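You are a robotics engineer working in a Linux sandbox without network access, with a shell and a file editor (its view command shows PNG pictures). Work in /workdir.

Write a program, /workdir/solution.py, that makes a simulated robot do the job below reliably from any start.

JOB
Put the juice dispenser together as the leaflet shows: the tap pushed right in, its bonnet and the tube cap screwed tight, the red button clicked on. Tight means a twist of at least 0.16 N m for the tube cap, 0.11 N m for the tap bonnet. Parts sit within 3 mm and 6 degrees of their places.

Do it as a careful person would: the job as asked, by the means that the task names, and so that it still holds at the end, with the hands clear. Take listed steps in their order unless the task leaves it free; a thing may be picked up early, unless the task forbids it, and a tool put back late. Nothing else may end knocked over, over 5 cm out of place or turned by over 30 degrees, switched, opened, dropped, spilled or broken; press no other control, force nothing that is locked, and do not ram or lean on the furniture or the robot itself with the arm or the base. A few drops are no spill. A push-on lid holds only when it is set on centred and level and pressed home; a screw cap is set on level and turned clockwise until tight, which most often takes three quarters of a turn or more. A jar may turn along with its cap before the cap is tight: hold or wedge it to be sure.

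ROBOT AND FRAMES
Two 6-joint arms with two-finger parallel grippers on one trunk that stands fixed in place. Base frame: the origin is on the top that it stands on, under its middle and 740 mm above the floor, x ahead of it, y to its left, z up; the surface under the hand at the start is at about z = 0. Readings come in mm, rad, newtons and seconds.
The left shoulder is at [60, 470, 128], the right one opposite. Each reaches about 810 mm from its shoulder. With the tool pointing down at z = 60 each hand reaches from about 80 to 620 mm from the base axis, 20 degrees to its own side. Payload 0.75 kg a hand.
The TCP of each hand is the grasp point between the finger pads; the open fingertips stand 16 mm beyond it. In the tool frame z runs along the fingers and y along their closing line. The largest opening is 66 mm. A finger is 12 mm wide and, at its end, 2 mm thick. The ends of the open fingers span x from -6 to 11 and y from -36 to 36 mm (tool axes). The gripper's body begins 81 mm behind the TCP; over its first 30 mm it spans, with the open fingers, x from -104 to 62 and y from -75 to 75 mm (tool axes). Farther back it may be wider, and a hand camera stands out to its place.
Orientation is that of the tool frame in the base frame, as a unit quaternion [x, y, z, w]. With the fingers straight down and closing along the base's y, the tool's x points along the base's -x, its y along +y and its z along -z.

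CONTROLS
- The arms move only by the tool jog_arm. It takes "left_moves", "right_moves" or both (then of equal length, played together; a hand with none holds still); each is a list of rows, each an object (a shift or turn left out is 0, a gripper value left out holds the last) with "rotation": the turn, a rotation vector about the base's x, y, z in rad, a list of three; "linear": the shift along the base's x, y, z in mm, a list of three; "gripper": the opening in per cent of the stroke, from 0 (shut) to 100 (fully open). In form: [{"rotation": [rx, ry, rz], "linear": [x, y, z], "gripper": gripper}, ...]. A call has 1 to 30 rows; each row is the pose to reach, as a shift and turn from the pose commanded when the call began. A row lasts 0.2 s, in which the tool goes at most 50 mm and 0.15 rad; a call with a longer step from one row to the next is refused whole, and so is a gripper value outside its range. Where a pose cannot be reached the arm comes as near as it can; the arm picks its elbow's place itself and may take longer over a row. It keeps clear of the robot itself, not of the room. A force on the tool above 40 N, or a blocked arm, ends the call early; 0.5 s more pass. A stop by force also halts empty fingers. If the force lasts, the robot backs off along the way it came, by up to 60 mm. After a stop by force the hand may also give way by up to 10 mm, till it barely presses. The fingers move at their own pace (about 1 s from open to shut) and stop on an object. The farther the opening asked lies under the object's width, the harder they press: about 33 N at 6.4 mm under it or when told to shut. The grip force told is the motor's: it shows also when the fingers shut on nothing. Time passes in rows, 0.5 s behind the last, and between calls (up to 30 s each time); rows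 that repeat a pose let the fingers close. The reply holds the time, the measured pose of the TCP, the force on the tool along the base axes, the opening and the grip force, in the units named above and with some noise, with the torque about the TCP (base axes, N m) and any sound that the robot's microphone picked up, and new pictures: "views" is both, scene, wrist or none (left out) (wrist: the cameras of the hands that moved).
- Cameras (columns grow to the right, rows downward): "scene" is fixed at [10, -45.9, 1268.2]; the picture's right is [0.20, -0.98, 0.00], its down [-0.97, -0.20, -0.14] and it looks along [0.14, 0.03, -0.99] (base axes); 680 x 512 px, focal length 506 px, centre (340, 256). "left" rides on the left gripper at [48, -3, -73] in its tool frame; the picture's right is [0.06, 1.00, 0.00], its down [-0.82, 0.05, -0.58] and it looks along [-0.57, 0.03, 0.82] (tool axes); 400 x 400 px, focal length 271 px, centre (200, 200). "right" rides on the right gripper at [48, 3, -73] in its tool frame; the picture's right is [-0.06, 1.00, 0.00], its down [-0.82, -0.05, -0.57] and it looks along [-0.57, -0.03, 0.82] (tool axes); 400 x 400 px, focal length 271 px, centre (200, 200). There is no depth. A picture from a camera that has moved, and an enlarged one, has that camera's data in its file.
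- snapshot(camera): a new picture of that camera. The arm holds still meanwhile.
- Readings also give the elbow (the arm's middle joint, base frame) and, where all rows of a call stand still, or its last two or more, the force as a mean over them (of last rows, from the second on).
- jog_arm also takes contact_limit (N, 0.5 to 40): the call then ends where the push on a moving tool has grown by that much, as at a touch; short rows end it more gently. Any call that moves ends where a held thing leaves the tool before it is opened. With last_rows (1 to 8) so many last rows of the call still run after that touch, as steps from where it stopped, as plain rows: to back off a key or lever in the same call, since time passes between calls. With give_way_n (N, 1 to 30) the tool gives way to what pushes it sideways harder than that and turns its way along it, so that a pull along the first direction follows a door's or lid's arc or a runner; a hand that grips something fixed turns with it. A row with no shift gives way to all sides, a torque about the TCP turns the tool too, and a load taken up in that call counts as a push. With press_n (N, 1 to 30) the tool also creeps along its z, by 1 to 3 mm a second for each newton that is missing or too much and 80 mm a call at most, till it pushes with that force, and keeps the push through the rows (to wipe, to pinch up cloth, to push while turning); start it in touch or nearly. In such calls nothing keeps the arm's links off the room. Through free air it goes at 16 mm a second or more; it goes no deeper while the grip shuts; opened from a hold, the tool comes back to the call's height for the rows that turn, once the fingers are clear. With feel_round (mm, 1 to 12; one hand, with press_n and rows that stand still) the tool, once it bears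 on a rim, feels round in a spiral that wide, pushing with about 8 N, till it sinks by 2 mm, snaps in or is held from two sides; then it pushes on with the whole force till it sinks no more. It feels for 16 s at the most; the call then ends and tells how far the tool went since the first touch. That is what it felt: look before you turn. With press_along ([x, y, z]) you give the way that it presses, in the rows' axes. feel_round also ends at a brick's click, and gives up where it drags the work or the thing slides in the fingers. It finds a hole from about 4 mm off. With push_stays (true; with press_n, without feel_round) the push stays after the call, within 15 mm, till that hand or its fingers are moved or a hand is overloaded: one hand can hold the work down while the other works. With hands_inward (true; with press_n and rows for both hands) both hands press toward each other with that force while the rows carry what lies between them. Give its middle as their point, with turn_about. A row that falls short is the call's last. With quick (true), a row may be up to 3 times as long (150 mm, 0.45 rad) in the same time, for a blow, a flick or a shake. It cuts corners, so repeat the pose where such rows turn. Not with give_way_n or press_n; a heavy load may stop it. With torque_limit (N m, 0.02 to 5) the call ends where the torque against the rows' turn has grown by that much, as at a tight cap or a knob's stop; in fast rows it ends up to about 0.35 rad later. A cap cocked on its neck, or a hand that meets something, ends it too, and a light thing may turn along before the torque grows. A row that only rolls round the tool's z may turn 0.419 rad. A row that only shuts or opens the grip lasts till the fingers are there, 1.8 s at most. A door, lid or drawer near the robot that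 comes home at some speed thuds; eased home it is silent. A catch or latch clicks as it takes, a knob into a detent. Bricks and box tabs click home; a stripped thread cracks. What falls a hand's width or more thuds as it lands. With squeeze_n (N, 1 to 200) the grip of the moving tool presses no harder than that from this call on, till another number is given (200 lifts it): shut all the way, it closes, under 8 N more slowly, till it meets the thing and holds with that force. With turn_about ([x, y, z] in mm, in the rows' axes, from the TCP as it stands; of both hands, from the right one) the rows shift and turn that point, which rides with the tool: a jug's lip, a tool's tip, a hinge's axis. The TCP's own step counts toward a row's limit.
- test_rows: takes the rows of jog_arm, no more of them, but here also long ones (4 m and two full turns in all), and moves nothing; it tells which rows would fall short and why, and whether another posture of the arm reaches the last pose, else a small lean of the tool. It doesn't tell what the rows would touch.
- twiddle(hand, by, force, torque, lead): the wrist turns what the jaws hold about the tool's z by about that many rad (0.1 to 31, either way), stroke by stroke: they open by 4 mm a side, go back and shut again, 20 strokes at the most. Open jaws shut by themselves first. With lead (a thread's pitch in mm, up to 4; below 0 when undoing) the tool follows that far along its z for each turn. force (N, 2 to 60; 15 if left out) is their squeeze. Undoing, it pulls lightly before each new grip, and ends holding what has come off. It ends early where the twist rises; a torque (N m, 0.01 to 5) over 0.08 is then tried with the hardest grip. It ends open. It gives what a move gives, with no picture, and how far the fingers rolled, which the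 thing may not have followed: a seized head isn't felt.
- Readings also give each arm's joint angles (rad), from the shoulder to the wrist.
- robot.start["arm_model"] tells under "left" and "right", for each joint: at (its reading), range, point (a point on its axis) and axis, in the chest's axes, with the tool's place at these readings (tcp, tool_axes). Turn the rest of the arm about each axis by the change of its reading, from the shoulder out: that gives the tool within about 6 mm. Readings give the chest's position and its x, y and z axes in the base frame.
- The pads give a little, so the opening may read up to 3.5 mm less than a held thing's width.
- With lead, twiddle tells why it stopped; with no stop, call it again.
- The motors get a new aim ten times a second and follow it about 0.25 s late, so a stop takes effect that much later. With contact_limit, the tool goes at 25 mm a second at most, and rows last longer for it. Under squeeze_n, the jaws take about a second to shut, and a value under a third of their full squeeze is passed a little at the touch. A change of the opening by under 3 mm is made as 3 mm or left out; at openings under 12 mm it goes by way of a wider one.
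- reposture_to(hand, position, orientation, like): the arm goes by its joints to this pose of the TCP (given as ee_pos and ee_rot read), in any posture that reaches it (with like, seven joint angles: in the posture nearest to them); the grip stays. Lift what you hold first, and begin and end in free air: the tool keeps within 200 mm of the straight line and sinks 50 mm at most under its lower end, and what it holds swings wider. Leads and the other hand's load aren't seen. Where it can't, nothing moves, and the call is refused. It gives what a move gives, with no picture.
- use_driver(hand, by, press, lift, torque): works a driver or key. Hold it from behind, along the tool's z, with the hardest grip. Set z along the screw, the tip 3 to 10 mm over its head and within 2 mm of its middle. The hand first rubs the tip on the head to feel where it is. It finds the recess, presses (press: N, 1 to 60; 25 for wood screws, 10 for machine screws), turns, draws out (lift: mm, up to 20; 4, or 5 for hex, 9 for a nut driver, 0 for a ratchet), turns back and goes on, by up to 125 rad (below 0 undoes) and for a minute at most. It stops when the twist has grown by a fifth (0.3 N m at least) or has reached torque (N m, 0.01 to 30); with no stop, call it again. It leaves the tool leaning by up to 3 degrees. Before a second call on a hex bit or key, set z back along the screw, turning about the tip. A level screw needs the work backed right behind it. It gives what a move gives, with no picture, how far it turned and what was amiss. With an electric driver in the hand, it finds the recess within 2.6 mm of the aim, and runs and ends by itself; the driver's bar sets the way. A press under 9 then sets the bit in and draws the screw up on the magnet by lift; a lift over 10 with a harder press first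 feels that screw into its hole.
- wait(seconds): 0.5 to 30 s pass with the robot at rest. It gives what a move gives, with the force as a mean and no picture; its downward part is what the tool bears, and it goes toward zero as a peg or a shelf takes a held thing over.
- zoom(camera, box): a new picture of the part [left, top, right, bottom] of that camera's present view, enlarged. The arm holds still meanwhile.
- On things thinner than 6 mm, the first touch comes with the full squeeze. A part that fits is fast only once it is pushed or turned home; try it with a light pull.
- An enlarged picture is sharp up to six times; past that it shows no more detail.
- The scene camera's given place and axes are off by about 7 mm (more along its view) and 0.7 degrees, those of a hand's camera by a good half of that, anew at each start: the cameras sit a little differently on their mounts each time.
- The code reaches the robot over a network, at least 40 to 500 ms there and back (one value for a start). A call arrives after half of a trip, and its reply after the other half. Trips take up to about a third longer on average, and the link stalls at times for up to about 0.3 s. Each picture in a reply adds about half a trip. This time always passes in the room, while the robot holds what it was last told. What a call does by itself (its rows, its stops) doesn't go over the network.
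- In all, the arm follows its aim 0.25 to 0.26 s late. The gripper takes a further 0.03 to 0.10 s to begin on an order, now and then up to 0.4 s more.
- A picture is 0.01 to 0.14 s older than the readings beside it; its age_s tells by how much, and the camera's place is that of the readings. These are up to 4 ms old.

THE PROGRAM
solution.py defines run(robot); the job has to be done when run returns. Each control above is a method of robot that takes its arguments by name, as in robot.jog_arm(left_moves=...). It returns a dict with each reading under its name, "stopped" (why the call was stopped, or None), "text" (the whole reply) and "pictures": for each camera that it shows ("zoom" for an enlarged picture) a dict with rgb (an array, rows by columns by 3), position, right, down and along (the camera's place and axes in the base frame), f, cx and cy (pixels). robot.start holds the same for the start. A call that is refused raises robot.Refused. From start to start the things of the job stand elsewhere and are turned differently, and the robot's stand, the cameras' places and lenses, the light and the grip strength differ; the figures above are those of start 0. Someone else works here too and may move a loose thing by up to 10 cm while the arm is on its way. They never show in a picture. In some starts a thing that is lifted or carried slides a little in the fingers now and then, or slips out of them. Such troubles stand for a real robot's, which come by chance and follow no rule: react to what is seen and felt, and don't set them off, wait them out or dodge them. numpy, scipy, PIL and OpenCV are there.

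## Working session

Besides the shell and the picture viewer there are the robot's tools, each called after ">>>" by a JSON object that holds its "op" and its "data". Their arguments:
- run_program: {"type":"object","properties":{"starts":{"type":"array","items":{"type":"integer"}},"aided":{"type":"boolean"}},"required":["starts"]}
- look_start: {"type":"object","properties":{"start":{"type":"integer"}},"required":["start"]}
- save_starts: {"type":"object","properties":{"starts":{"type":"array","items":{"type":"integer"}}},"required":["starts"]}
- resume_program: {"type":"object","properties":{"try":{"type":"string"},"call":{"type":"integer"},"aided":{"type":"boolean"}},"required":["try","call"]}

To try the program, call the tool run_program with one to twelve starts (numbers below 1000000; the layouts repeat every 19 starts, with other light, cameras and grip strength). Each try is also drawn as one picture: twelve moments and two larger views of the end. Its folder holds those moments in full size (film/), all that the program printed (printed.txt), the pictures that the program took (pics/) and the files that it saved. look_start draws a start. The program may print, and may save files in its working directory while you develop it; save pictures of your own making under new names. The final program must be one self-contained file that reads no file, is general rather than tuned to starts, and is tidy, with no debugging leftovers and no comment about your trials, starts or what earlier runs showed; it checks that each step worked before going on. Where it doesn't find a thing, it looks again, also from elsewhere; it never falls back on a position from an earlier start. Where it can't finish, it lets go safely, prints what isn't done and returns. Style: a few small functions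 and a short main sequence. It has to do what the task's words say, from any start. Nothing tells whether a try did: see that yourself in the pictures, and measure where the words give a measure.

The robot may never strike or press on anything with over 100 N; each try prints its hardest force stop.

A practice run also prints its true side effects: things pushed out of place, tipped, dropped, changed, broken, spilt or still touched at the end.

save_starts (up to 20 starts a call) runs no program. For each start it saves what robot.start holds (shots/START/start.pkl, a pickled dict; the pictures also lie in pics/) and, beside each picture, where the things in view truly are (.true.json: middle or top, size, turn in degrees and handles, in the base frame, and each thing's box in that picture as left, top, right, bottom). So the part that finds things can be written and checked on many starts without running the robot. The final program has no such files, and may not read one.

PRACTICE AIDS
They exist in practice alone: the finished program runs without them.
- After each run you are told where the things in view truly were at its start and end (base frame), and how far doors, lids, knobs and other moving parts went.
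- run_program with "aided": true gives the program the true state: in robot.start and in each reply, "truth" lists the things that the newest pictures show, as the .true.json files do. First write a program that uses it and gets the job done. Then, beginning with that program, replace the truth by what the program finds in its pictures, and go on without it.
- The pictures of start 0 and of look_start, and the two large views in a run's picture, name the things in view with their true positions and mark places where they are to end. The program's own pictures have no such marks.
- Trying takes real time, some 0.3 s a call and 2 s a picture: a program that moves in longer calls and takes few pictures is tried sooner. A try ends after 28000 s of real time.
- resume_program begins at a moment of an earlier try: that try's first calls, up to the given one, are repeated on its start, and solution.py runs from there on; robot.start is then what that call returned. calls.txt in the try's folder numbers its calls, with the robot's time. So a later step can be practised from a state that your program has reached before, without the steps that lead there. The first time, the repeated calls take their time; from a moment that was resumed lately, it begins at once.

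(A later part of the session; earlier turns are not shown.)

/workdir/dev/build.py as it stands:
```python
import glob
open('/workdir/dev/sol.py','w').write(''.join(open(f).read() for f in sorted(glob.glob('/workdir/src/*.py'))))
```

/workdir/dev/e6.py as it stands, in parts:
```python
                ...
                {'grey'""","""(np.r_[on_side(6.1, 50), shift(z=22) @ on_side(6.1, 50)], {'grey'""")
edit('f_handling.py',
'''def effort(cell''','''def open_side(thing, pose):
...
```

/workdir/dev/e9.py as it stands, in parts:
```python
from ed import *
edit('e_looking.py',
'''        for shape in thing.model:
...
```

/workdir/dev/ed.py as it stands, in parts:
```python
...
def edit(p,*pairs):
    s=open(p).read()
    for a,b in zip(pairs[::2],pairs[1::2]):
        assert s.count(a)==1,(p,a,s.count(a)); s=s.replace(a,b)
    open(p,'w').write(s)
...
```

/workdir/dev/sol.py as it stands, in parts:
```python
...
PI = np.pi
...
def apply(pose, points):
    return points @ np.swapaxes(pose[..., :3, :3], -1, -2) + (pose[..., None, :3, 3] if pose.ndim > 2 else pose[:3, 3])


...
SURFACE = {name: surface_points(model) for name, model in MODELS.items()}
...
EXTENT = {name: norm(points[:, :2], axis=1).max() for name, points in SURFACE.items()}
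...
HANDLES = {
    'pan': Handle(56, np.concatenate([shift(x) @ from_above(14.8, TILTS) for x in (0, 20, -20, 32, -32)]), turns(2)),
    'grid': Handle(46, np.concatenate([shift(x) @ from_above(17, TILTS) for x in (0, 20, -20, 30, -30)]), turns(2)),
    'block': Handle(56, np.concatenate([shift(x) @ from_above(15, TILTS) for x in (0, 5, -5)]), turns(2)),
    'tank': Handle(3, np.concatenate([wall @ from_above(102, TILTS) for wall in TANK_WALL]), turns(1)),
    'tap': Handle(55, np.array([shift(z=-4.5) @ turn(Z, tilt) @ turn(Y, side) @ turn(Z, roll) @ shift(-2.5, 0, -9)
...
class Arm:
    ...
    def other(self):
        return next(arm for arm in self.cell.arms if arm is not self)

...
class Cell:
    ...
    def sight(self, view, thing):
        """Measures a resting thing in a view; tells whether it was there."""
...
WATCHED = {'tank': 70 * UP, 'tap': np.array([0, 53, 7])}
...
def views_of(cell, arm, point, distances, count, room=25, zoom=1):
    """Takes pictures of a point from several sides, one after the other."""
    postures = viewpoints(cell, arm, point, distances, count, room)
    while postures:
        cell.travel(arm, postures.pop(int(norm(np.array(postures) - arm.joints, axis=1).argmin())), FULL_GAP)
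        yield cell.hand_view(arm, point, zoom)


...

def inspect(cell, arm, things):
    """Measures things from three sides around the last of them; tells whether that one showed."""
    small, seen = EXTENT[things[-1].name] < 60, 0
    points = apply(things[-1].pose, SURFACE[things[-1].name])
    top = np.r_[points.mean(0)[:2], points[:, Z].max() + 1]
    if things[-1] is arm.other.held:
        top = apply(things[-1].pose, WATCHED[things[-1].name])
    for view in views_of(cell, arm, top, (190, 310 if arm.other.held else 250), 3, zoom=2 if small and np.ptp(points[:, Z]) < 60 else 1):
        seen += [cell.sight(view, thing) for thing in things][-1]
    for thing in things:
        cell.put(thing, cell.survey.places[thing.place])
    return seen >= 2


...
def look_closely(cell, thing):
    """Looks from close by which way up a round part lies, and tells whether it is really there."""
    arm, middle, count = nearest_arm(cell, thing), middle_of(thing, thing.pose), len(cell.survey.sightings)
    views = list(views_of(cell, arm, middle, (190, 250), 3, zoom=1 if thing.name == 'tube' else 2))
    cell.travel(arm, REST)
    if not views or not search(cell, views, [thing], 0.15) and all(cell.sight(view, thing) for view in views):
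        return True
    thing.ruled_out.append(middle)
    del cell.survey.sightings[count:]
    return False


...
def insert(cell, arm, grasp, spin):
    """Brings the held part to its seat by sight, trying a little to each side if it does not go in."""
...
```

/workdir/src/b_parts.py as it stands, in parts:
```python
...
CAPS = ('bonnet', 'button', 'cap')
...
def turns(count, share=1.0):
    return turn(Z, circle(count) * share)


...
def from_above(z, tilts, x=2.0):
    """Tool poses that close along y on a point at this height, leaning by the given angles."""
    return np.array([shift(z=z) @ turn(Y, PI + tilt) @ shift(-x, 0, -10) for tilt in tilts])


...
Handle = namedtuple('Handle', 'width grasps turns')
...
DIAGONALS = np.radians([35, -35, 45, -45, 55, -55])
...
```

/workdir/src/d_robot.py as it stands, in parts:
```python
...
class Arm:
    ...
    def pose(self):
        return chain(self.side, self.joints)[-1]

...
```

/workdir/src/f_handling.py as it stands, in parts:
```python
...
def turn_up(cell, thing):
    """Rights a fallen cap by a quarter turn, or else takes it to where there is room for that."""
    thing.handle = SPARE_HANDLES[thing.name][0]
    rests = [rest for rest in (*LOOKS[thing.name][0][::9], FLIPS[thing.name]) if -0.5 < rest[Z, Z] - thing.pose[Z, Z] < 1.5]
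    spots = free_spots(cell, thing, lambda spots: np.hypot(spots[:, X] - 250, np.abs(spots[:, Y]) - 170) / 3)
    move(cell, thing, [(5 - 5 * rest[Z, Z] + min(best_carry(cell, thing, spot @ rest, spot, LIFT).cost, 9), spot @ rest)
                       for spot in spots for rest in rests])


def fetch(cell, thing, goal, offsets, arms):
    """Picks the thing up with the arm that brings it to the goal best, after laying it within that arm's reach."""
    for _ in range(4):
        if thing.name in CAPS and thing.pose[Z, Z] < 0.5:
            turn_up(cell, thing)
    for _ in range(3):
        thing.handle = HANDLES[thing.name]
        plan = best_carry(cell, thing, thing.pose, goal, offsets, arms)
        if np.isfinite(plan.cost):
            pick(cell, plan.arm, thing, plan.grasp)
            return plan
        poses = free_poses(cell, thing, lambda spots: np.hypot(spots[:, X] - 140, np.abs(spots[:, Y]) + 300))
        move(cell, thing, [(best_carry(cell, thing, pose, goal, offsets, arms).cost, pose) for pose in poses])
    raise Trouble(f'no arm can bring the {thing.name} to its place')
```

```bash
cd /workdir; cat src/g_steps.py
```

```text
# ---------------------------------------------------------------- fitting the parts

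# Where a part ends in its parent, and how much it can shift there. The heights are counted from that place along the
# way out: where the hand looks, where the part meets the opening, how far it is slid in freely, and where it is left.
# Then the push that takes it there (with none, it drops the last bit), and the things that guide it.
Seat = namedtuple('Seat', 'parent place play looks mouth free rest force marks')
TANK_PLAY = adjoint(shift(y=TAP_OUT)) @ spread(1.5, 0.5, 0.003, 0.05) @ adjoint(shift(y=TAP_OUT)).T
SNUG = spread(1, 1, 0.015, 0.01)
SEATS = {
    'pan': Seat('stand', shift(0, -122.1, 6), SNUG, (36, 18), 6, 1, 0, 0, ['stand']),
    'grid': Seat('pan', shift(z=4), SNUG, (43, 25), 13, 5, 0, 0, ['stand']),
    'block': Seat('stand', shift(z=112), SNUG, (53, 35), 23, 0, 0, 3, ['stand']),
    'tank': Seat('stand', shift(z=135), spread(1.2, 0.3, 0.002, 0.04), (36,), 12, 0, 0, 3, ['stand']),
    'tap': Seat('tank', shift(0, -TAP_OUT, SPIGOT_HEIGHT), TANK_PLAY + SNUG, (50, 33), 21, 10, 0, 4, ['stand', 'tank']),
    'plunger': Seat('tap', shift(z=-6.3), spread(1, 0.7, 0.04, 0.01), (55, 42), 29.3, 0, 0, 2, ['tap']),
    'bonnet': Seat('tap', shift(z=11), SNUG, (58, 42), 20, 12.4, 6, 5, ['tap', 'plunger']),
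    'button': Seat('tap', shift(z=32), SNUG, (37, 21), 12, 4, 0, 32, ['tap', 'plunger']),
    'tube': Seat('tank', shift(z=4), spread(1, 1.5, 0.02, 0.01), (132, 60, 28), 17, 0, 0, 3, ['stand', 'tank']),
    'cap': Seat('tube', shift(z=108), SNUG, (40, 24), 12, 6, 6, 4, ['tube']),
    'lid': Seat('tank', shift(z=112), SNUG, (45, 25), 8, 0, 0, 8, ['stand', 'tank']),
}
LEVEL = {'tank': 0.03, 'pan': 0.06, 'lid': 0.04}
ON_TAP = ('plunger', 'bonnet', 'button')
DITHER = [0.9 * np.sqrt(k) * np.array([np.cos(2.4 * k), np.sin(2.4 * k)]) for k in range(9)]


def seat_of(cell, thing):
    """The pose in which the part belongs, and the way out of it."""
    seat = SEATS[thing.name]
    pose = cell.things[seat.parent].pose
    if thing.name != 'tap':
        return pose @ seat.place, pose[:3, Z]
    if thing.base:
        # A fitted tap shows better than the clear tank how that is turned.
        x, y, _ = apply(inv(pose), thing.pose[:3, 3])
        pose = pose @ turn(Z, np.arctan2(x, -y))
    return pose @ seat.place, -pose[:3, Y]


def nearest_turn(thing, pose):
    return min(pose @ thing.handle.turns, key=lambda turned: apart(turned, thing.pose)[1])


def expect_seated(cell, thing, doubt=0):
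    pose = nearest_turn(thing, seat_of(cell, thing)[0])
    if thing.name == 'tank':
        pose = pose @ turn(Z, heading(inv(pose) @ thing.pose) / 2)
    cell.expect(thing, pose, SEATS[thing.name].play + spread(doubt, doubt, 0, 0))


def misfit(cell, thing, height):
    """How far a part is beside its seat and above the given height, and by what angles it is tilted and askew."""
    pose, out = seat_of(cell, thing)
    offset, tilt = thing.pose[:3, 3] - pose[:3, 3], np.arccos(min(thing.pose[:3, Z] @ pose[:3, Z], 1))
    askew = tilt if thing.round else apart(thing.pose, nearest_turn(thing, pose))[1]
    return norm(np.cross(offset, out)), offset @ out - height, tilt, askew


def look_at_seat(cell, arm, thing, afresh):
    """Measures the things that guide a part, which may have shifted, and the part if it is held."""
    seat = SEATS[thing.name]
    view = cell.hand_view(arm, seat_of(cell, thing)[0][:3, 3] + 25 * UP, 2 if thing.name in ON_TAP else 1)
    if arm.held:
        check_hold(cell, view, arm)
    seen = []
    for mark in (cell.things[name] for name in seat.marks):
        if afresh and mark.name in SEATS:
            expect_seated(cell, mark, 1)
        seen.append(cell.sight(view, mark))
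    return view if seen[0] or seen[-1] else None


def clear_look(cell, arm, tool):
    """The tool pose beside the given one from which the camera sees most of what is around the held part's seat."""
    (seat, out), target, lens = seat_of(cell, arm.held), cell.things[SEATS[arm.held.name].parent], arm.lens
    ways = np.outer(np.cos(circle(8)), seat[:3, X]) + np.outer(np.sin(circle(8)), np.cross(out, seat[:3, X]))
    steps = np.concatenate([0 * ways[:1]] + [r * ways for r in (12, 24, 36, 52)])
    poses = np.array([shift(*step) @ tool for step in steps])
    cost, shown = effort(cell, arm, poses, [], arm.gap, load=arm.load), []
    for pose in poses:
        into = inv(pose @ cell.survey.mount(lens.stance))
        lens.blockers = [(other.model, into @ (pose @ arm.grip if other is arm.held else other.pose))
                         for other in cell.known(but=[target]) if other is arm.held or other.base]
        points = apply(target.pose, lens.project(target.model, into @ target.pose)[0])
        shown.append(np.sum(1 / (1 + (norm(points - seat[:3, 3], axis=1) / 50) ** 4)))
    return poses[np.argmin(0.2 * cost + norm(steps, axis=1) / 150 - np.array(shown) / max(*shown, 1))]


def tool_over(cell, arm, spin, height, aside=(0, 0)):
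    """The tool pose that holds the part at this height over its seat; a part for the stem is kept in line with it."""
    thing = arm.held
    pose, out = seat_of(cell, thing)
    if 'plunger' in SEATS[thing.name].marks:
        stem = apply(inv(pose) @ cell.things['plunger'].pose, 50 * UP)
        pose = pose @ shift(*stem[:2] * np.clip((height - 8) / 6, thing.name == 'button', 1))
    tool = shift(*height * out) @ pose @ spin @ inv(arm.grip)
    across = tool[:3, Y] - out * (tool[:3, Y] @ out)
    return shift(*aside[0] * np.cross(across, out) + aside[1] * across) @ tool


def enter(cell, arm, spin, aside):
    """Feels the held part into its opening, and pushes it home or centres it there; tells whether it went."""
    seat = SEATS[arm.held.name]
    out = seat_of(cell, arm.held)[1]
    arm.glide(tool_over(cell, arm, spin, seat.looks[-1]))
    arm.glide(tool_over(cell, arm, spin, seat.mouth + 8, aside), 5)
    arm.settle(tool_over(cell, arm, spin, seat.mouth + 3, aside), 0.45 + np.abs(out))
    drag = max(arm.force @ out, 2)
    for height in max(seat.mouth - 7.5, seat.free), seat.free:
        goal = tool_over(cell, arm, spin, height, aside)
        arm.slide(goal, -out)
        arm.push(goal, -out, drag + 4, -2.5, PLAY)
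        if -arm.error(goal)[:3] @ out > 3.5:
            return False
    if not seat.force:
        arm.settle(tool_over(cell, arm, spin, seat.free), (0.7, 0.7, 1))
        return True
    goal = tool_over(cell, arm, spin, seat.rest, aside)
    arm.push(goal, -out, min(seat.force + max(arm.force @ out, 0), 35), 6)
    return -arm.error(goal)[:3] @ out < 3 and (cell.snapped or arm.held.name != 'button')


def measure(cell, arm, thing, covariance, doubt=0):
    """Measures a part and the things that guide it from several sides; tells whether it showed."""
    marks, pose = [cell.things[name] for name in SEATS[thing.name].marks if name != 'plunger'], thing.pose
    for mark in marks:
        if mark.name in SEATS:
            expect_seated(cell, mark, doubt)
        elif thing.name == 'tap':
            cell.expect(mark, mark.pose, on_table(mark.pose, 4, 0.03))
    cell.expect(thing, pose, covariance)
    return inspect(cell, arm, marks + [thing])


def line_up(cell, arm, spin, heights):
    """Measures how the held part stands to its seat from these heights; tells whether both showed."""
    thing, seen = arm.held, False
    if thing.name in WATCHED:
        arm.glide(tool_over(cell, arm, spin, heights[-1]), 8)
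        seen = measure(cell, arm.other, thing, spread(4, 4, 0.03, 0.04), 3)
        if seen:
            arm.grip = inv(arm.pose) @ thing.pose
        return seen
    for k, height in enumerate(heights):
        if height < SEATS[thing.name].looks[0]:
            arm.glide(tool_over(cell, arm, spin, height), 8)
            arm.glide(clear_look(cell, arm, tool_over(cell, arm, spin, height)))
        seen |= bool(look_at_seat(cell, arm, thing, k == 0))
    return seen


def check_swing(cell, arm, grasp, spin):
    """Makes sure that a part which has swung in the fingers can still be brought to its seat."""
    thing = arm.held
    goal, offsets = approach(cell, thing)
    if apart(inv(grasp), arm.grip)[1] > 0.2:
        if np.isinf(effort(cell, arm, goal[None] @ spin @ inv(arm.grip), offsets[:1], opening(thing, 4), [thing])[0]):
            raise Trouble(f'the {thing.name} has swung too far in the fingers')


def insert(cell, arm, grasp, spin):
    """Brings the held part to its seat by sight, trying a little to each side if it does not go in."""
    thing = arm.held
    seat = SEATS[thing.name]
    check_swing(cell, arm, grasp, spin)
    above = tool_over(cell, arm, spin, seat.looks[0])
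    cell.travel(arm, above if thing.name in WATCHED else clear_look(cell, arm, above))
    arm.way_out = seat_of(cell, thing)[1]
    if thing.name == 'tap':
        check_hold(cell, cell.hand_view(arm), arm)
    for attempt, aside in enumerate(DITHER):
        if not line_up(cell, arm, spin, seat.looks[-1:] if attempt else seat.looks):
            raise Trouble(f'the {thing.name} does not show at its place')
        check_swing(cell, arm, grasp, spin)
        if enter(cell, arm, spin, aside):
            return
        arm.relax()
    arm.glide(tool_over(cell, arm, spin, seat.looks[0]), 8)
    raise Trouble(f'the {thing.name} does not go in')


def is_seated(cell, arm, thing, height):
    """Looks whether the part sits at this height over its seat."""
    seat = SEATS[thing.name]
    seen, thing.base = measure(cell, arm, thing, seat.play + spread(1.5, 1.7, 0.025, 0.02)), cell.things[seat.parent]
    seated = seen and (np.abs(misfit(cell, thing, height - 1.5)) < (7, 4, LEVEL.get(thing.name, 0.1), 0.1)).all()
    if not (seen if thing.name == 'tap' else seated):
        thing.base = None
    return seated


def brace(cell, arm, busy):
    """Holds the tank down at the back of its rim, with shut fingers, clear of the other arm's postures."""
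    slants = np.radians(np.arange(-50, 51, 10))
    poses = cell.things['tank'].pose @ np.array(
        [turn(Z, side) @ shift(0, 63.5, 120) @ turn(Z, slant) @ turn(X, PI / 2 + 0.36) @ turn(Z, roll) @ shift(x, 0, 8)
         for side in np.radians([45, -45, 55, -55]) for roll, x in ((PI / 2, 11.3), (-PI / 2, -15.7)) for slant in slants])
    cost = effort(cell, arm, shift(z=14) @ poses, [25 * UP], 0) + 0.5 * np.tile(np.abs(slants), 8)
    ok = np.isfinite(cost)
    room = np.min([arm.room_beside(joints_for(arm.side, poses[ok]), q) for q in busy], axis=0, initial=np.inf)
    cost[ok] += np.where(room > 0, 0.05 * np.maximum(40 - room, 0), np.inf)
    if np.isinf(cost.min()):
        raise Trouble(f'the {arm.name} arm cannot hold the tank down')
    pose = poses[cost.argmin()]
    cell.travel(arm, shift(z=35) @ pose, 0)
    arm.glide(shift(z=14) @ pose)
    arm.settle(shift(z=12) @ pose, (2, 2, 2))
    arm.glide(shift(z=6) @ pose, 3)
    arm.push(pose, -UP, max(arm.force[Z], 0) + 18, 12)


def withdraw(cell, arm):
    """Lifts the hand off whatever it touches and parks the arm."""
    if np.abs(arm.joints - REST).max() > 0.1:
        arm.relax()
        clear = shift(*30 * arm.way_out) @ arm.pose
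        if cell.clearance(arm, arm.joints, load=arm.load) < 8 and slack(joints_for(arm.side, clear)) > -0.1:
            arm.glide(clear)
        cell.travel(arm, REST)


def park(cell):
    for arm in cell.arms:
        withdraw(cell, arm)


def approach(cell, thing):
    """The pose that the hand takes a part to, and the offsets from it that it comes by."""
    (goal, out), seat = seat_of(cell, thing), SEATS[thing.name]
    return shift(*out * (0 if seat.force else seat.free - 1)) @ goal, np.outer([seat.looks[-1], seat.looks[0]], out)


def fit(cell, thing):
    """Fetches a part, sets it in its place and checks it."""
    seat = SEATS[thing.name]
    if misfit(cell, thing, 0)[0] < 12 and is_seated(cell, nearest_arm(cell, thing), thing, seat.rest):
        return
    _, arm, grasp, spin = fetch(cell, thing, *approach(cell, thing), [cell.right] if thing.name in ON_TAP else cell.arms)
    if thing.name in ON_TAP:
        tools = [tool_over(cell, arm, spin, height) for height in (0, *seat.looks)]
        brace(cell, arm.other, joints_for(arm.side, np.array(tools)))
    insert(cell, arm, grasp, spin)
    if thing.name == 'tap':
        arm.way_out = -arm.pose[:3, Z]
    release(cell, arm, 31, tool_over(cell, arm, spin, 0) if thing.name == 'tap' else None)
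    withdraw(cell, arm.other)
    if not seat.force:
        cell.put(thing, shift(z=-seat.free) @ thing.pose)
    if not is_seated(cell, arm, thing, seat.rest):
        raise Trouble(f'the {thing.name} does not sit in its place')


# ---------------------------------------------------------------- bringing the stand within reach

# Where the left hand reaches tap and tube from straight above, with the stand's front toward the robot or away from it.
WORKPLACES = shift(252, 61) @ turn(Z, -PI / 2), shift(195, 60) @ turn(Z, PI / 2)
RING_PINCHES = np.concatenate([turn(Z, side) @ shift(y=69) @ half @ from_above(143, np.r_[TILTS, SLANTS[:2]])
                               for side in np.radians(np.arange(-150, 151, 15)) for half in turns(2)])
# The point of the stand about which its friction on the table acts, and how far that friction is spread.
FOOT_CENTRE, FOOT_RADIUS = np.array([0, -30, 0]), 90


def workplace(cell):
    return min(WORKPLACES, key=lambda pose: apart(pose, cell.things['stand'].pose)[1])


def clear_the_way(cell, stand):
    """Moves loose parts out of the path along which the stand is to be drawn."""
    path = [(stand.model[:1], pose) for pose in between(stand.pose, workplace(cell), 30, 0.1)]
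    for thing in cell.known():
        if thing.handle and not thing.base:
            points = apply(thing.pose, SURFACE[thing.name]) * (1, 1, 0)
            if min(distance(model, pose, points).min() for model, pose in path) < 25:
                move_aside(cell, thing, path)


def drag(cell, stand, goal):
    """Draws the stand by its ring toward the goal, pinching where it will turn as it should."""
    pinches = stand.pose @ RING_PINCHES
    moves = (goal @ RING_PINCHES - pinches)[:, :3, 3] * (1, 1, 0)
    levers = (pinches[:, :3, 3] - apply(stand.pose, FOOT_CENTRE)) * (1, 1, 0)
    yaws = np.cross(levers, moves)[:, Z] / (FOOT_RADIUS ** 2 + (levers ** 2).sum(1))
    misses = 10 * np.abs(yaws - to_vector(goal @ inv(stand.pose))[5]) + np.arccos(-pinches[:, Z, Z].clip(-1, 1))
    for arm in cell.arms:
        cost = misses + sum(effort(cell, arm, pose @ RING_PINCHES, [40 * UP], 26, [stand]) for pose in (stand.pose, goal))
        if np.isfinite(cost.min()):
            break
    else:
        raise Trouble('the stand is out of reach')
    withdraw(cell, arm.other)
    pinch, move, yaw = RING_PINCHES[cost.argmin()], moves[cost.argmin()], yaws[cost.argmin()]
    cell.travel(arm, shift(z=40) @ stand.pose @ pinch, 26)
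    spot(cell, arm, stand)
    arm.glide(shift(z=5) @ stand.pose @ pinch)
    arm.settle(stand.pose @ pinch, (1.5, 1.5, 1))
    start = arm.pose
    arm.set_gap(0)
    for share in np.linspace(0, 1, int(norm(move) / 20) + 2)[1:]:
        arm.push(nudged(start, share * np.r_[move, 0, 0, yaw]), move / norm(move), 33, 0)
    arm.relax()
    drawn = arm.pose @ inv(start) @ stand.pose
    cell.put(stand, shift(*drawn[:2, 3], stand.pose[Z, 3]) @ turn(Z, heading(drawn)))
    arm.set_gap(26)
    arm.glide(shift(z=45) @ arm.pose)
    next(views_of(cell, arm, apply(stand.pose, np.array([0, -30, 80])), (260, 340), 1), None)
    spot(cell, arm, stand, 0.2)


def bring_near(cell, stand):
    """Draws the stand, a short way at a time, to where the screw caps can be turned."""
    clear_the_way(cell, stand)
    for _ in range(25):
        goal = workplace(cell)
        length, angle = apart(stand.pose, goal)
        if length < 10 and angle < 0.15:
            return park(cell)
        drag(cell, stand, between(stand.pose, goal, 80, 0.4)[0])
    raise Trouble('the stand does not come within reach')


def fit_in_stand(cell, thing):
    """Fits a part where the stand is, if an arm can; else draws the stand near and takes the tank out of the way."""
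    stand, tank = cell.things['stand'], cell.things['tank']
    if misfit(cell, thing, 0)[0] > 30 and best_carry(cell, thing, thing.pose, *approach(cell, thing)).cost > 5:
        bring_near(cell, stand)
        goal, offsets = approach(cell, thing)
        if apart(tank.pose, goal)[0] < 230 and np.isinf(best_carry(cell, thing, thing.pose, goal, offsets).cost):
            move_aside(cell, tank, [([Tube(130, 0, 10)], goal)])
    fit(cell, thing)


# ---------------------------------------------------------------- screwing

def free_rolls(cell, arm, foot, gap):
    """The longest run of postures, in clockwise order, in which the upright hand can be around a cap with its foot there."""
    tank = cell.things['tank']
    out = (foot - tank.pose[:3, 3]) * (1, 1, 0)
    # The tank has play in the stand, so its rim may be nearer to the tap than it was seen.
    nearer = foot - out * (1 - TAP_OUT / max(norm(out), TAP_OUT))
    q = np.tile([joints_for(arm.side, shift(*place) @ from_above(9, [0], 0)[0]) for place in (foot, nearer)], (113, 1, 1))
    q[..., 5] = -arm.side * np.linspace(-2.8, 2.8, len(q))[:, None]
    near = [other for other in cell.known() if norm(other.pose[:2, 3] - foot[:2]) < 10 and other is not tank]
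    free = (slack(q[:, 0]) > -0.1) & (cell.clearance(arm, q, gap, near).min(1) > 3.5)
    runs = np.split(np.arange(len(q)), np.flatnonzero(np.diff(free)) + 1)
    run = max(runs, key=lambda run: free[run].sum() - 0.02 * abs(run.mean() - len(q) / 2))
    if free[run].sum() < 8:
        raise Trouble('there is no room to turn the hand')
    return q[run, 0]


def straddle(cell, arm, thing):
    """Brings the open, upright fingers around a fitted part; returns the postures through which they can turn it."""
    rolls = free_rolls(cell, arm, thing.pose[:3, 3], opening(thing, 9))
    for offset in (0, 18 * arm.side, 36), (0, 0, 22):
        cell.travel(arm, shift(*offset) @ chain(arm.side, rolls[len(rolls) // 2])[-1], opening(thing, 12))
        view = look_at_seat(cell, arm, thing, True) or cell.hand_view(arm)
        cell.expect(thing, thing.pose, spread(2, 2, 0.02, 0.01))
        if not cell.sight(view, thing):
            raise Trouble(f'the {thing.name} does not show')
        rolls = free_rolls(cell, arm, thing.pose[:3, 3], opening(thing, 9))
    tool = chain(arm.side, rolls[len(rolls) // 2])[-1]
    arm.settle(shift(z=20) @ tool, (1, 1, 3))
    arm.glide(shift(z=3) @ tool, 5)
    return rolls


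def regrip(cell, arm, thing, tool):
    """Opens the fingers around the thing, takes them to the tool pose and shuts them."""
    arm.relax()
    arm.set_gap(opening(thing, 9))
    arm.follow([joints_for(arm.side, tool)])
    arm.settle(tool, (0.8, 0.8, 1))
    arm.set_gap(0)
    if abs(arm.gap + 1.5 - thing.handle.width) > 4:
        raise Trouble(f'the fingers miss the {thing.name}')


def leave(cell, arm, thing, dip):
    """Lets go of a screwed part, with a dip that frees a finger caught in its flutes, and checks that it is right down."""
    tool = arm.pose
    arm.relax()
    arm.set_gap(opening(thing, 12))
    arm.glide(shift(z=-dip) @ tool, 6)
    arm.glide(shift(z=25) @ tool, 8)
    expect_seated(cell, thing)
    if not is_seated(cell, arm, thing, 0):
        raise Trouble(f'the {thing.name} is not right down')


def tighten(arm, tool, span, torque, force=None):
    """Turns the gripped part clockwise from the tool pose by up to the span; tells whether it took the torque."""
    turned, twists = 0.0, [0, 0]
    while turned < span - 0.02:
        step = min(0.07 if twists[-1] > 0.08 or force else 0.22, span - turned)
        arm.bear(tool @ turn(Z, turned), tool @ turn(Z, turned + step), force)
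        turned += step
        twists.append(arm.twist())
        if np.mean(twists[-3:]) > torque or twists[-1] > torque + 0.08:
            return True
    return False


def screw_bonnet(cell, bonnet):
    arm = cell.left
    rolls = straddle(cell, arm, bonnet)
    tool, span = chain(arm.side, rolls[0])[-1], abs(rolls[-1, 5] - rolls[0, 5])
    left = max(misfit(cell, bonnet, 0)[1], 0)
    for turned in np.arange(0, 10 * PI, span):
        regrip(cell, arm, bonnet, shift(z=-min(turned / PI, left)) @ tool)
        if tighten(arm, shift(z=-min(turned / PI, left)) @ tool, span, 0.175):
            return leave(cell, arm, bonnet, 2)
    raise Trouble('the bonnet does not come tight')


def wedge(cell, arm, cap, tool):
    """Leans the tube till its foot jams in the socket and turns the cap on; tells whether it came tight."""
    foot = cell.things['tube'].pose[:3, 3]
    inward = SHOULDER[arm.side] - foot
    pivot = shift(*foot) @ turn(Z, np.arctan2(inward[Y], inward[X])) @ shift(x=20)
    leans = pivot @ turn(Y, np.radians([0, 0, 0, 0, 3, 6, 8, 10, 11, 12, 13])) @ inv(pivot) @ tool
    regrip(cell, arm, cap, tool)
    for last, pose in zip(leans, leans[1:]):
        arm.bear(last, pose, 12)
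    tight = tighten(arm, leans[-1], 1.1, 0.235, 12)
    arm.relax()
    leans = leans[:2:-1] @ turn(Z, to_vector(inv(leans[-1]) @ arm.pose)[5])
    for last, pose in zip(leans, leans[1:]):
        arm.bear(last, pose, 8)
    return tight


def right_tube(cell, tube):
    """Looks whether the fitted tube has tipped against the tank's rim, and stands it up again if so."""
    arm, cap, foot = cell.left, cell.things['cap'], seat_of(cell, tube)[0]
    top = cap if norm(cap.pose[:2, 3] - foot[:2, 3]) < 50 else tube
    uprights = foot @ turns(24) @ (SEATS['cap'].place if top is cap else np.eye(4))
    leans = foot @ turns(24) @ shift(x=17) @ turn(Y, 0.35 if top is cap else 0.39) @ shift(x=-20) @ inv(foot) @ uprights[0]
    for view in views_of(cell, arm, apply(foot, 120 * UP), (190, 230), 1):
        guesses = [cell.survey.preview(view.stance, pose) for pose in (*leans, uprights[0])]
        k = np.argmax([cell.match(view, top, guess, doubt + spread(3, 2, 0.03, 0.01)).score for guess, doubt in guesses])
        if k < len(leans):
            tube.pose, top.pose, top.handle = leans[k] @ inv(uprights[0]) @ foot, leans[k], HANDLES[top.name]
            grasps = np.concatenate([half @ top.handle.grasps for half in turns(2)])
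            cost = sum(effort(cell, arm, pose @ grasps, LIFT, opening(top, 10), [tube, top]) + (pose @ grasps)[:, Z, Z]
                       for pose in (leans[k], uprights[k]))
            seize(cell, arm, top, grasps[cost.argmin()])
            arm.glide(shift(z=2) @ uprights[k] @ inv(arm.grip), 5)
            arm.push(uprights[k] @ inv(arm.grip), -UP, 8, 6)
            release(cell, arm, 31)
            tube.pose, top.pose, tube.base = foot, uprights[0], cell.things['tank']


def screw_cap(cell, cap):
    """Runs the cap down while pressing the tube against its socket, and then tightens it with the tube wedged."""
    arm = cell.left
    rolls = straddle(cell, arm, cap)
    left, span = max(misfit(cell, cap, 0)[1], 0), abs(rolls[-1, 5] - rolls[0, 5])
    for turned in np.arange(0, 4.6 * PI, span):
        tool = shift(z=-min(1.5 * turned / PI, left)) @ chain(arm.side, rolls[0])[-1]
        regrip(cell, arm, cap, tool)
        poses = tool @ turn(Z, np.r_[0, 0, np.arange(0, span, 0.4)])
        for last, pose in zip(poses, poses[1:]):
            arm.bear(last, pose, 13)
            if arm.twist() > 0.2:
                break
    tool = shift(z=-left) @ chain(arm.side, rolls[np.abs(rolls[:, 5] - 0.4 * arm.side).argmin()])[-1]
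    if not any(wedge(cell, arm, cap, tool) for _ in range(10)):
        raise Trouble('the cap does not come tight')
    leave(cell, arm, cap, 10)


# ---------------------------------------------------------------- the tap

def push_home(cell, tap):
    """Takes the fitted tap from above, pushes it right in and swings the tank to the middle of its notch."""
    arm, stand = cell.left, cell.things['stand']

    def tool():
        rolls = free_rolls(cell, arm, apply(tap.pose, 11 * UP), 46)
        return chain(arm.side, rolls[len(rolls) // 2])[-1]

    cell.travel(arm, shift(z=50) @ tool(), 46)
    cell.sight(cell.hand_view(arm, tap.pose[:3, 3], 2), tap)
    arm.settle(shift(z=40) @ tool(), (1.5, 1.5, 6))
    arm.glide(shift(z=4) @ tool(), 6)
    arm.settle(tool(), (1, 1, 1.5))
    arm.set_gap(0)
    out, aside = seat_of(cell, tap)[1], apply(inv(stand.pose), tap.pose[:3, 3])[X]
    middle = shift(*-aside * stand.pose[:3, X]) @ tool() @ turn(Z, aside / TAP_OUT)
    arm.push(middle, -out, max(arm.force @ out, 3) + 8, 20)
    arm.relax()
    # The tap comes out easily, so the hand must not move outward any more.
    arm.settle(shift(*-(arm.error(middle)[:3] @ out + 0.5) * out) @ middle, (1, 1, 3))
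    arm.relax()
    arm.set_gap(46)
    arm.glide(shift(z=45) @ arm.pose)
    cell.put(tap.base, stand.pose @ SEATS['tank'].place)
    cell.put(tap, tap.base.pose @ SEATS['tap'].place)


def fit_tap(cell, tap):
    """Fits the tap; one that already sticks in its spigot only needs pushing home."""
    if not tap.base:
        return fit(cell, tap)
    square_up(cell, tap)


def square_up(cell, tap):
    """Works the tap till it is seen to be right in and in the middle of the stand's front."""
    for _ in range(5):
        seated = is_seated(cell, cell.left, tap, 0)
        if not tap.base:
            raise Trouble('the tap does not show in its spigot')
        aside = apply(inv(cell.things['stand'].pose), tap.pose[:3, 3])[X]
        if seated and abs(aside) < 2.2 and misfit(cell, tap, 0)[1] < 1.8:
            return
        push_home(cell, tap)
    raise Trouble('the tap does not stay right in and straight')


def check_tap(cell, tap):
    """Squares up the finished tap, which the screwing may have drawn out or swung aside."""
    tap.model = WHOLE_TAP
    for name in ON_TAP:
        cell.things[name].pose = cell.things[name].base = None
    cell.put(tap, cell.things['stand'].pose @ SEATS['tank'].place @ SEATS['tap'].place)
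    square_up(cell, tap)
```

```bash
cd /workdir; cat src/b_parts.py; cat dev/flips.py; cat dev/full.py
```

```text
# ---------------------------------------------------------------- the parts
# A part's origin is the middle of its foot. The stand's lies under its column and
# the tap's where its two axes cross. The front of stand, tank and tap is their -y.

ALONG_Y = turn(X, -PI / 2)
LEANING = shift(y=-96.5) @ turn(X, -PI / 6)
HEXAGON = [np.array([np.cos(a), 0, np.sin(a)]) for a in np.arange(7) * PI / 3 + PI / 6]
SPIGOT_HEIGHT, TAP_OUT = 20.5, 121.5
MODELS = {
    'stand': [Box((147.5, 235.7, 11.2), shift(y=-44.3), 'top'), Tube(71, 11.2, 112), Tube(71, 112, 147, 67, drawn='top'),
              ring(66.9, 112.3), rectangle(93, 59.1, 11.2, y=-122.1, dark=True)]
    + [Box((21.2, 16.2, 23), shift(x, y, 112)) for x in (-28.9, 28.9) for y in (-37.4, 37.4)]
    + [Box((10.8, 43, 23), shift(x, 0, 112)) for x in (-54.1, 54.1)],
    'pan': [Box((90, 56, 1), drawn=None), rectangle(88.6, 55, 15.5), rectangle(79.6, 46, 2.5)]
    + [Box((90, 2, 14), shift(y=y), None) for y in (-26.7, 26.7)]
    + [Box((2, 56, 14), shift(x=x), None) for x in (-43.7, 43.7)],
    'grid': [Box((80, 46, 21), drawn='top')] + [rectangle(4.2, 35, 21, x, dark=True) for x in range(-32, 33, 8)]
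    + 2 * [Line([(x, -23, 21), (x, 23, 21)]) for x in (-40, 40)],
    'block': [Box((95, 56, 21), drawn='top')],
    'tank': [Tube(65, 0, 120, 62, drawn='top', opaque=False), Tube(65, 0, 3, opaque=False),
             Tube(25.3, 3, 21, 21.1, drawn='top', opaque=False),
             Tube(12.9, -87.3, -63, place=shift(z=SPIGOT_HEIGHT) @ ALONG_Y),
             Line([9.9 * c + (0, -87.4, SPIGOT_HEIGHT) for c in HEXAGON], dark=True)],
    'tap': [Tube(12, -16, 22.5), ring(8.3, 23), Tube(5.8, -32, -16), Tube(9.5, 8, 29, place=ALONG_Y), Tube(12.3, 29, 34, place=ALONG_Y),
            Tube(8, 34, 55, place=ALONG_Y, drawn=None), Line([9.3 * c + (0, 54.5, 0) for c in HEXAGON])]
    + [Line([9.3 * c + (0, y, 0) for y in (35, 54)]) for c in HEXAGON[:6]],
    'plunger': [Tube(6.1, 0, 24), Tube(3.5, 24, 49.4), ring(2.8, 50.2)],
    'bonnet': [Tube(16.2, 0, 15.3), ring(4.5, 16), ring(13.3, -0.3)],
    'button': [Tube(11, 0, 13), Tube(8, 13, 16, drawn='top'), ring(5, -0.3)],
    'tube': [Tube(20, 0, 120, 18.3)],
    'cap': [Tube(24.15, 0, 15.8), ring(21, -0.3)],
    'lid': [Tube(67, 7.8, 10), Tube(45, 0, 18, drawn=None), Tube(20, 18, 28, drawn=None, opaque=False), Tube(12.7, 32.5, 46.2)],
    'holder': [Box((110, 80, 22), drawn='top'), Tube(6.6, 21, 22.05, place=shift(-30, -21), drawn='top'),
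               Box((20, 8, 7), shift(-28, 27, 22), None)],
    'leaflet': [Box((420, 4, 306), LEANING @ shift(y=2), None), Box((420, 130, 100), shift(y=31), None),
                Line(apply(LEANING, np.array([(-210, 0, 200), (-210, 0, 0), (210, 0, 0), (210, 0, 200)])))],
    'pole': [Tube(50, 0, 60), Tube(25, 0, 1300), Box((300, 70, 1300), shift(-175))],
    'clutter': [Box((1600, 1600, 130))],
}
WHOLE_TAP = MODELS['tap'] + [Tube(16.2, 11, 26.3), Tube(11, 32, 45), Tube(8, 45, 48, drawn='top')]
# How well the edges of the fainter parts show, compared with those of the others.
CLARITY = {'tank': 0.45, 'bonnet': 0.75, 'tube': 0.75, 'plunger': 0.8, 'tap': 0.85, 'pan': 0.9}
# Moves after which a part looks much as before.
LOOKALIKES = {'grid': [shift(x) for x in (-16, -8, 8, 16)]}
CAPS = ('bonnet', 'button', 'cap')
FLIPS = {name: shift(z=length) @ turn(X, PI)
         for name, length in (('plunger', 50), ('tube', 120), ('bonnet', 15.3), ('button', 16), ('cap', 15.8))}


def surface_points(model):
    """Points that outline the solid shapes of a model."""
    return np.vstack([apply(s.place, s.edges(np.array([1e3, 0, 0]), 12)[0]) for s in model if s.solid and s.drawn]
                     or [model[1].edges(None, 12)[0]])


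SURFACE = {name: surface_points(model) for name, model in MODELS.items()}
BULK = {name: np.r_[points, points * (1, 1, 0)] for name, points in SURFACE.items()}
EXTENT = {name: norm(points[:, :2], axis=1).max() for name, points in SURFACE.items()}


def dots(width, depth, z, y=0.0, count=4):
    u, v = np.meshgrid(np.linspace(-0.5, 0.5, count), np.linspace(-0.5, 0.5, count))
    return np.c_[width * u.ravel(), depth * v.ravel() + y, np.full(u.size, z)]


def turns(count, share=1.0):
    return turn(Z, circle(count) * share)


def on_side(radius, length=120):
    """Poses of a cylinder that lies on the table."""
    return turns(36) @ shift(-length / 2, 0, radius) @ turn(Y, PI / 2)


# What is looked for on the table, large things first: in which poses it is tried, and where it shows which colour.
LOOKS = {
    'stand': (turns(90), {'dark': dots(125, 60, 10, -TAP_OUT), 'pale': dots(70, 40, 112)}),
    'leaflet': (turn(Z, np.radians(np.arange(-120, -59))), {'pale': apply(LEANING @ turn(X, PI / 2), dots(400, 80, 0, 50, 6))}),
    'lid': (turns(1), {'dark': dots(12, 12, 46), 'grey': dots(80, 80, 15, count=2)}),
    'block': (turns(24, 0.5), {'blue': dots(82, 44, 21)}),
    'holder': (turns(60), {'wood': dots(96, 66, 22), 'dark': dots(3, 3, 22, -21, 2) + (-30, 0, 0)}),
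    'tank': (np.concatenate([turns(48)] + [on_side(65) @ turn(Z, roll) for roll in np.radians(np.linspace(39, -219, 14))]),
             {'dark': dots(12, 10, 26, -77)}),
    'grid': (turns(24, 0.5), {'dark': dots(70, 36, 21)}),
    'pan': (turns(24, 0.5), {'grey': dots(66, 32, 3)}),
    'cap': (np.r_[turns(1), on_side(24.3, 16)], {'blue': dots(26, 26, 12)}),
    'tube': (np.r_[turns(1), on_side(20)], {'dark': dots(20, 20, 120)}),
    'tap': (np.concatenate([turns(36) @ shift(z=12.2) @ turn(Y, roll) for roll in (PI / 2, -PI / 2)]),
            {'dark': np.array([(0, 0, -12), (0, 0, 4), (0, 0, 18), (0, 18, 0), (0, 0, -26)]), 'grey': np.array([(0, 43, 0), (0, 50, 0)])}),
    'button': (np.r_[turns(1), on_side(11, 16)], {'red': dots(10, 10, 10)}),
    'bonnet': (np.r_[turns(1), on_side(16.5, 16)], {'pale': dots(15, 15, 15, count=2)}),
    'plunger': (np.r_[turns(1), on_side(6.1, 50), shift(z=22) @ on_side(6.1, 50)], {'grey': np.outer([5, 12, 19, 35], UP)}),
}
# Where steel parts that have fallen over show a sheen.
SHEEN = {'tube': {'grey': np.outer([20, 40, 60, 80, 100], UP)}, 'bonnet': {'grey': np.r_[dots(21, 21, 0, count=2), dots(6, 6, 8, count=2)]}}


def from_above(z, tilts, x=2.0):
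    """Tool poses that close along y on a point at this height, leaning by the given angles."""
    return np.array([shift(z=z) @ turn(Y, PI + tilt) @ shift(-x, 0, -10) for tilt in tilts])


# A part's width in the fingers, the tool poses that grasp it, and the turns that leave it the same.
Handle = namedtuple('Handle', 'width grasps turns')
TILTS, SLANTS = np.radians([0, 8, -8, 16, -16, 24, -24, 32, -32, 40, -40]), np.radians([50, -50, 62, -62])
DIAGONALS = np.radians([35, -35, 45, -45, 55, -55])
TANK_WALL = [side @ shift(y=r) for side in turns(24) for r in (-63.5, 63.5)]
HANDLES = {
    'pan': Handle(56, np.concatenate([shift(x) @ from_above(14.8, TILTS) for x in (0, 20, -20, 32, -32)]), turns(2)),
    'grid': Handle(46, np.concatenate([shift(x) @ from_above(17, TILTS) for x in (0, 20, -20, 30, -30)]), turns(2)),
    'block': Handle(56, np.concatenate([shift(x) @ from_above(15, TILTS) for x in (0, 5, -5)]), turns(2)),
    'tank': Handle(3, np.concatenate([wall @ from_above(102, TILTS) for wall in TANK_WALL]), turns(1)),
    'tap': Handle(55, np.array([shift(z=-4.5) @ turn(Z, tilt) @ turn(Y, side) @ turn(Z, roll) @ shift(-2.5, 0, -9)
                                for tilt in TILTS for side in (PI / 2, -PI / 2) for roll in (PI / 2, -PI / 2)]), turns(1)),
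    'plunger': Handle(7, np.r_[from_above(43, TILTS), from_above(43, SLANTS) @ shift(z=-2)], turns(36)),
    'bonnet': Handle(32.6, from_above(9, TILTS, 0), turns(36)),
    'button': Handle(22, from_above(9, TILTS), turns(36)),
    'tube': Handle(40, from_above(104, TILTS), turns(36)),
    'cap': Handle(48.6, from_above(9, TILTS, 0), turns(36)),
    'lid': Handle(25.4, from_above(39.5, TILTS), turns(36)),
}
# These grasps serve only to move the tap and a fallen plunger about on the table, and to stand other fallen parts up.
SPARE_HANDLES = {
    'tap': [Handle(width, np.concatenate([place @ turn(Y, side) @ turn(Z, across) @ half @ from_above(0, TILTS)
                                          for side in (PI / 2, -PI / 2) for half in turns(2)]), turns(1))
            for width, place, across in ((11.6, shift(z=-25), 0), (18, shift(y=46), PI / 2))],
    'plunger': [Handle(12.2, from_above(12, np.radians([90, -90, 65, -65, 115, -115])) @ shift(z=-2), turns(36))],
    'tank': [Handle(3, np.concatenate([wall @ from_above(105, np.radians([55, -55])) for wall in TANK_WALL]), turns(1))],
    'tube': [Handle(40, from_above(70, DIAGONALS), turns(36))],
    **{name: [Handle(HANDLES[name].width, from_above(7.5, np.r_[DIAGONALS, PI - DIAGONALS, circle(4)]), turns(36))] for name in CAPS},
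}
import sys; sys.path.insert(0,'/workdir/dev')
from dbg import *
ORDERS=[['button','bonnet'],['cap','button'],['bonnet','cap'],['button','tube'],['cap','plunger'],['bonnet','tube'],['tube','bonnet'],['plunger','cap']]
def make(name):
    state={}
    def act(cell,thing):
        goal=shift(130,61,170) if name in ON_TAP else shift(252,61,140 if name=='tube' else 245)
        arms=[cell.right] if name in ON_TAP else cell.arms
        st=cell.things['stand'].pose
        goal=shift(250,-60,260)
        plan=sol.fetch(cell,thing,goal,LIFT[:1],arms); arm=plan.arm
        if not state:
            state[1]=1
            spots=[p for p in sol.free_poses(cell,thing,lambda s: norm(s-(260,-150 if arm.side<0 else 150,0),axis=1)/4)]
            for p in spots:
                tools=np.array([shift(*p[:2,3],180)@turn(Z,a)@turn(Y,PI+.5) for a in circle(12)]); c=effort(cell,arm,tools,[],arm.gap,load=arm.load)
                if np.isfinite(c.min()): cell.travel(arm,tools[c.argmin()]); break
            log('DROPPING',name); pose=thing.pose; arm.set_gap(arm.gap+10); arm.jog([shift(z=12)@arm.command]); arm.set_gap(0); arm.grip=inv(arm.pose)@pose
            peek(cell,'DROPPED',name); raise Trouble('induced drop')
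        peek(cell,'FETCHED',name); print('FETCHED',name,S.truth[name]['tilt']); sol.lay_by(cell,arm)
    return ('flip '+name,act,name)
def run(robot):
    k=ticket('f3')%8; print('PLAN',ORDERS[k]); S.keep=True
    S.TRACE+=' look_closely confirm turn_up'
    wrap(sol,'look_closely',lambda r,cell,t: (log('  ENDS',r and t.pose[:3,Z]*10),truth(cell,t.name)))
    wrap(sol,'put_down',lambda r,cell,*a: peek(cell,'PUT',cell.focus.name))
    sol.STEPS=[make(n) for n in ORDERS[k]]
    drive(robot,patience=5)
import sys; sys.path.insert(0,'/workdir/dev')
from dbg import *
def run(robot):
    S.keep=True; drive(robot,patience=8)
```

```bash
cd /workdir/dev; export PYTHONPATH=.:$PYTHONPATH; cat ed.py; python3 - <<'EOF'
from ed import *
edit('e_looking',
'''def inspect(cell, arm, things):
    """Measures things from three sides around the last of them; tells whether that one showed."""
    small, seen = EXTENT[things[-1].name] < 60, 0
    points = apply(things[-1].pose, SURFACE[things[-1].name])
    top = np.r_[points.mean(0)[:2], points[:, Z].max() + 1]
    if things[-1] is arm.other.held:
        top = apply(things[-1].pose, WATCHED[things[-1].name])
    for view in views_of(cell, arm, top, (190, 310 if arm.other.held else 250), 3, zoom=2 if small and np.ptp(points[:, Z]) < 60 else 1):
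        seen += [cell.sight(view, thing) for thing in things][-1]
''',
'''def close_views(cell, arm, thing):
    """Takes pictures of a thing from three sides, enlarged if it is small."""
    points = apply(thing.pose, SURFACE[thing.name])
    small = EXTENT[thing.name] < 60 and np.ptp(SURFACE[thing.name][:, Z]) < 60
    aim, farthest = np.r_[points.mean(0)[:2], points[:, Z].max() + 1], 250
    if thing is arm.other.held:
        aim, farthest = apply(thing.pose, WATCHED[thing.name]), 310
    return views_of(cell, arm, aim, (190, farthest), 3, zoom=2 if small else 1)


def inspect(cell, arm, things):
    """Measures things from three sides around the last of them; tells whether that one showed."""
    seen = 0
    for view in close_views(cell, arm, things[-1]):
        seen += [cell.sight(view, thing) for thing in things][-1]
''',
'''    views = list(views_of(cell, arm, middle, (190, 250), 3, zoom=1 if thing.name == 'tube' else 2))
''','''    views = list(close_views(cell, arm, thing))
''')
EOF
python3 build.py; python3 - <<'EOF'
import sys; sys.path.insert(0,'/workdir/dev')
from sol import *
for n in HANDLES: print(n, round(EXTENT[n]), round(np.ptp(SURFACE[n][:,Z])), EXTENT[n]<60 and np.ptp(SURFACE[n][:,Z])<60)
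print('holder',EXTENT['holder'])
EOF
```

```text
import os; os.chdir('/workdir/src')
def edit(p,*pairs):
    s=open(p).read()
    for a,b in zip(pairs[::2],pairs[1::2]):
        assert s.count(a)==1,(p,a,s.count(a)); s=s.replace(a,b)
    open(p,'w').write(s)
def swap(p,start,end,new):
    s=open(p).read(); a=s.index(start); b=s.index(end,a+1) if end else len(s); open(p,'w').write(s[:a]+new+s[b:])
pan 49 0 True
grid 46 15 True
block 55 15 True
tank 88 120 False
tap 36 54 True
plunger 6 49 True
bonnet 16 15 True
button 11 16 True
tube 20 120 False
cap 24 16 True
lid 67 38 False
holder 68.00735254367721Traceback (most recent call last):
  File "<stdin>", line 2, in <module>
  File "/workdir/dev/ed.py", line 3, in edit
    s=open(p).read()
      ~~~~^^^
FileNotFoundError: [Errno 2] No such file or directory: 'e_looking'
```

```bash
cd /workdir/dev; export PYTHONPATH=/workdir/dev:$PYTHONPATH; python3 - <<'EOF'
from ed import *
edit('e_looking.py',
'''def inspect(cell, arm, things):
    """Measures things from three sides around the last of them; tells whether that one showed."""
    small, seen = EXTENT[things[-1].name] < 60, 0
    points = apply(things[-1].pose, SURFACE[things[-1].name])
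    top = np.r_[points.mean(0)[:2], points[:, Z].max() + 1]
    if things[-1] is arm.other.held:
        top = apply(things[-1].pose, WATCHED[things[-1].name])
    for view in views_of(cell, arm, top, (190, 310 if arm.other.held else 250), 3, zoom=2 if small and np.ptp(points[:, Z]) < 60 else 1):
        seen += [cell.sight(view, thing) for thing in things][-1]
''',
'''def close_views(cell, arm, thing):
    """Takes pictures of a thing from three sides, enlarged if it is small."""
    points = apply(thing.pose, SURFACE[thing.name])
    small = EXTENT[thing.name] < 60 and np.ptp(SURFACE[thing.name][:, Z]) < 60
    aim, farthest = np.r_[points.mean(0)[:2], points[:, Z].max() + 1], 250
    if thing is arm.other.held:
        aim, farthest = apply(thing.pose, WATCHED[thing.name]), 310
    return views_of(cell, arm, aim, (190, farthest), 3, zoom=2 if small else 1)


def inspect(cell, arm, things):
    """Measures things from three sides around the last of them; tells whether that one showed."""
    seen = 0
    for view in close_views(cell, arm, things[-1]):
        seen += [cell.sight(view, thing) for thing in things][-1]
''',
'''    views = list(views_of(cell, arm, middle, (190, 250), 3, zoom=1 if thing.name == 'tube' else 2))
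''','''    views = list(close_views(cell, arm, thing))
''')
edit('b_parts.py',
"""    'tube': [Handle(40, from_above(70, DIAGONALS), turns(36))],
""","""    'tube': [Handle(40, np.r_[from_above(70, DIAGONALS), from_above(50, PI - DIAGONALS), from_above(60, [PI / 2, -PI / 2])], turns(36))],
""")
edit('f_handling.py',
'''"""Rights a fallen cap by a quarter turn''','''"""Rights a fallen round part by a quarter turn''',
"if thing.name in CAPS and thing.pose[Z, Z] < 0.5:","if thing.name in ('tube', *CAPS) and thing.pose[Z, Z] < 0.5:")
EOF
python3 build.py; cat t_u.py; ls ../runs | tail -20; grep -n "def restore" -A22 rv.py dbg.py | head -80
```

```text
from rv import *
import re
def pick(cell,arm,t,g): print('   pick',arm.name,'lean %.0f'%np.degrees(np.arccos(-(t.pose@g)[2,2]))); arm.tmp=t
def put_down(cell,arm,pose): arm.tmp.pose=pose; print('   put',pose[:3,3],pose[:3,2])
sol.pick,sol.put_down=pick,put_down
for run,name in ('107_start328','button'),('107_start325','bonnet'):
    cell=restore(None,run+'/ck2'); t=cell.things[name]; print(t.pose[:3,3],t.pose[:3,2])
    for k in range(4):
        if t.pose[2,2]<.5:
            t0=time.time()
            try: turn_up(cell,t)
            except Trouble as e: print(e); break
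            print(time.time()-t0)
for run,name,lo,hi in ('107_start324','bonnet',95,131),('107_start326','bonnet',245,283):
    cell=restore(None,run+'/ck0'); t=cell.things[name]; t.disturbed=True; views=call_views(run,cell,lo,hi)
    for k in range(4):
        t0=time.time()
        if search(cell,views,[t],.35): print('missing'); break
        print(middle_of(t,t.pose),t.pose[:3,2],time.time()-t0); t.ruled_out.append(middle_of(t,t.pose))
print(search(cell,[],[t]))
107_start326
107_start327
107_start328
107_start329
108_start324
108_start325
108_start326
108_start327
108_start328
108_start329
108_start330
108_start331
109_start324
109_start325
109_start326
109_start327
109_start328
109_start329
109_start330
109_start331
dbg.py:74:def restore(robot,path):
dbg.py-75-    cell,S.calls,S.truth=pickle.load(open('/workdir/runs/'+path+'.pkl','rb')); cell.robot=robot; S.cell=cell
dbg.py-76-    for t in cell.things.values():
dbg.py-77-        new=Thing(t.name); new.__dict__.update({k:v for k,v in t.__dict__.items() if k not in('model','handle')}); t.__dict__.update(new.__dict__)
dbg.py-78-    return cell
dbg.py-79-def install():
dbg.py-80-    wrap(Cell,'call',on_call); S.fits=[]
dbg.py-81-    wrap(Cell,'match',lambda fit,cell,view,thing,guess,cov: S.fits.append((fit,guess,cov)))
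dbg.py-82-    sight,held=Cell.sight,Cell.sight_held
dbg.py-83-    wrap(Arm,'follow',lambda r,a,path,*x,**k: log('   . follow err',(chain(a.side,np.array(path[-1]))[-1]-a.pose)[:3,3],'bias',a.bias))
dbg.py-84-    st=Arm.settle
dbg.py-85-    def settle(a,goal,*x):
dbg.py-86-        n=S.calls; st(a,goal,*x); log('   . settle',S.calls-n,a.error(goal)*(1,1,1,57.3,57.3,57.3))
dbg.py-87-    Arm.settle=settle
dbg.py-88-    def s1(cell,view,thing,*a,**k):
dbg.py-89-        S.fits=[]; ok=sight(cell,view,thing,*a,**k)
dbg.py-90-        if S.fits: report('rest',ok,cell,view,thing,*S.fits[-1][:2])
dbg.py-91-        return ok
dbg.py-92-    def s2(cell,view,arm,*a,**k):
dbg.py-93-        S.fits=[]; ok=held(cell,view,arm,*a,**k)
dbg.py-94-        if S.fits: report('held',ok,cell,view,arm.held,min(S.fits,key=lambda f:np.abs(cell.survey.mount(view.stance)@f[0].pose-arm.grip).max() if ok else -f[0].merit())[0],S.fits[0][1]); log('        ',[round(float(f[0].merit()),2) for f in S.fits])
dbg.py-95-        return ok
dbg.py-96-    Cell.sight,Cell.sight_held=s1,s2
```

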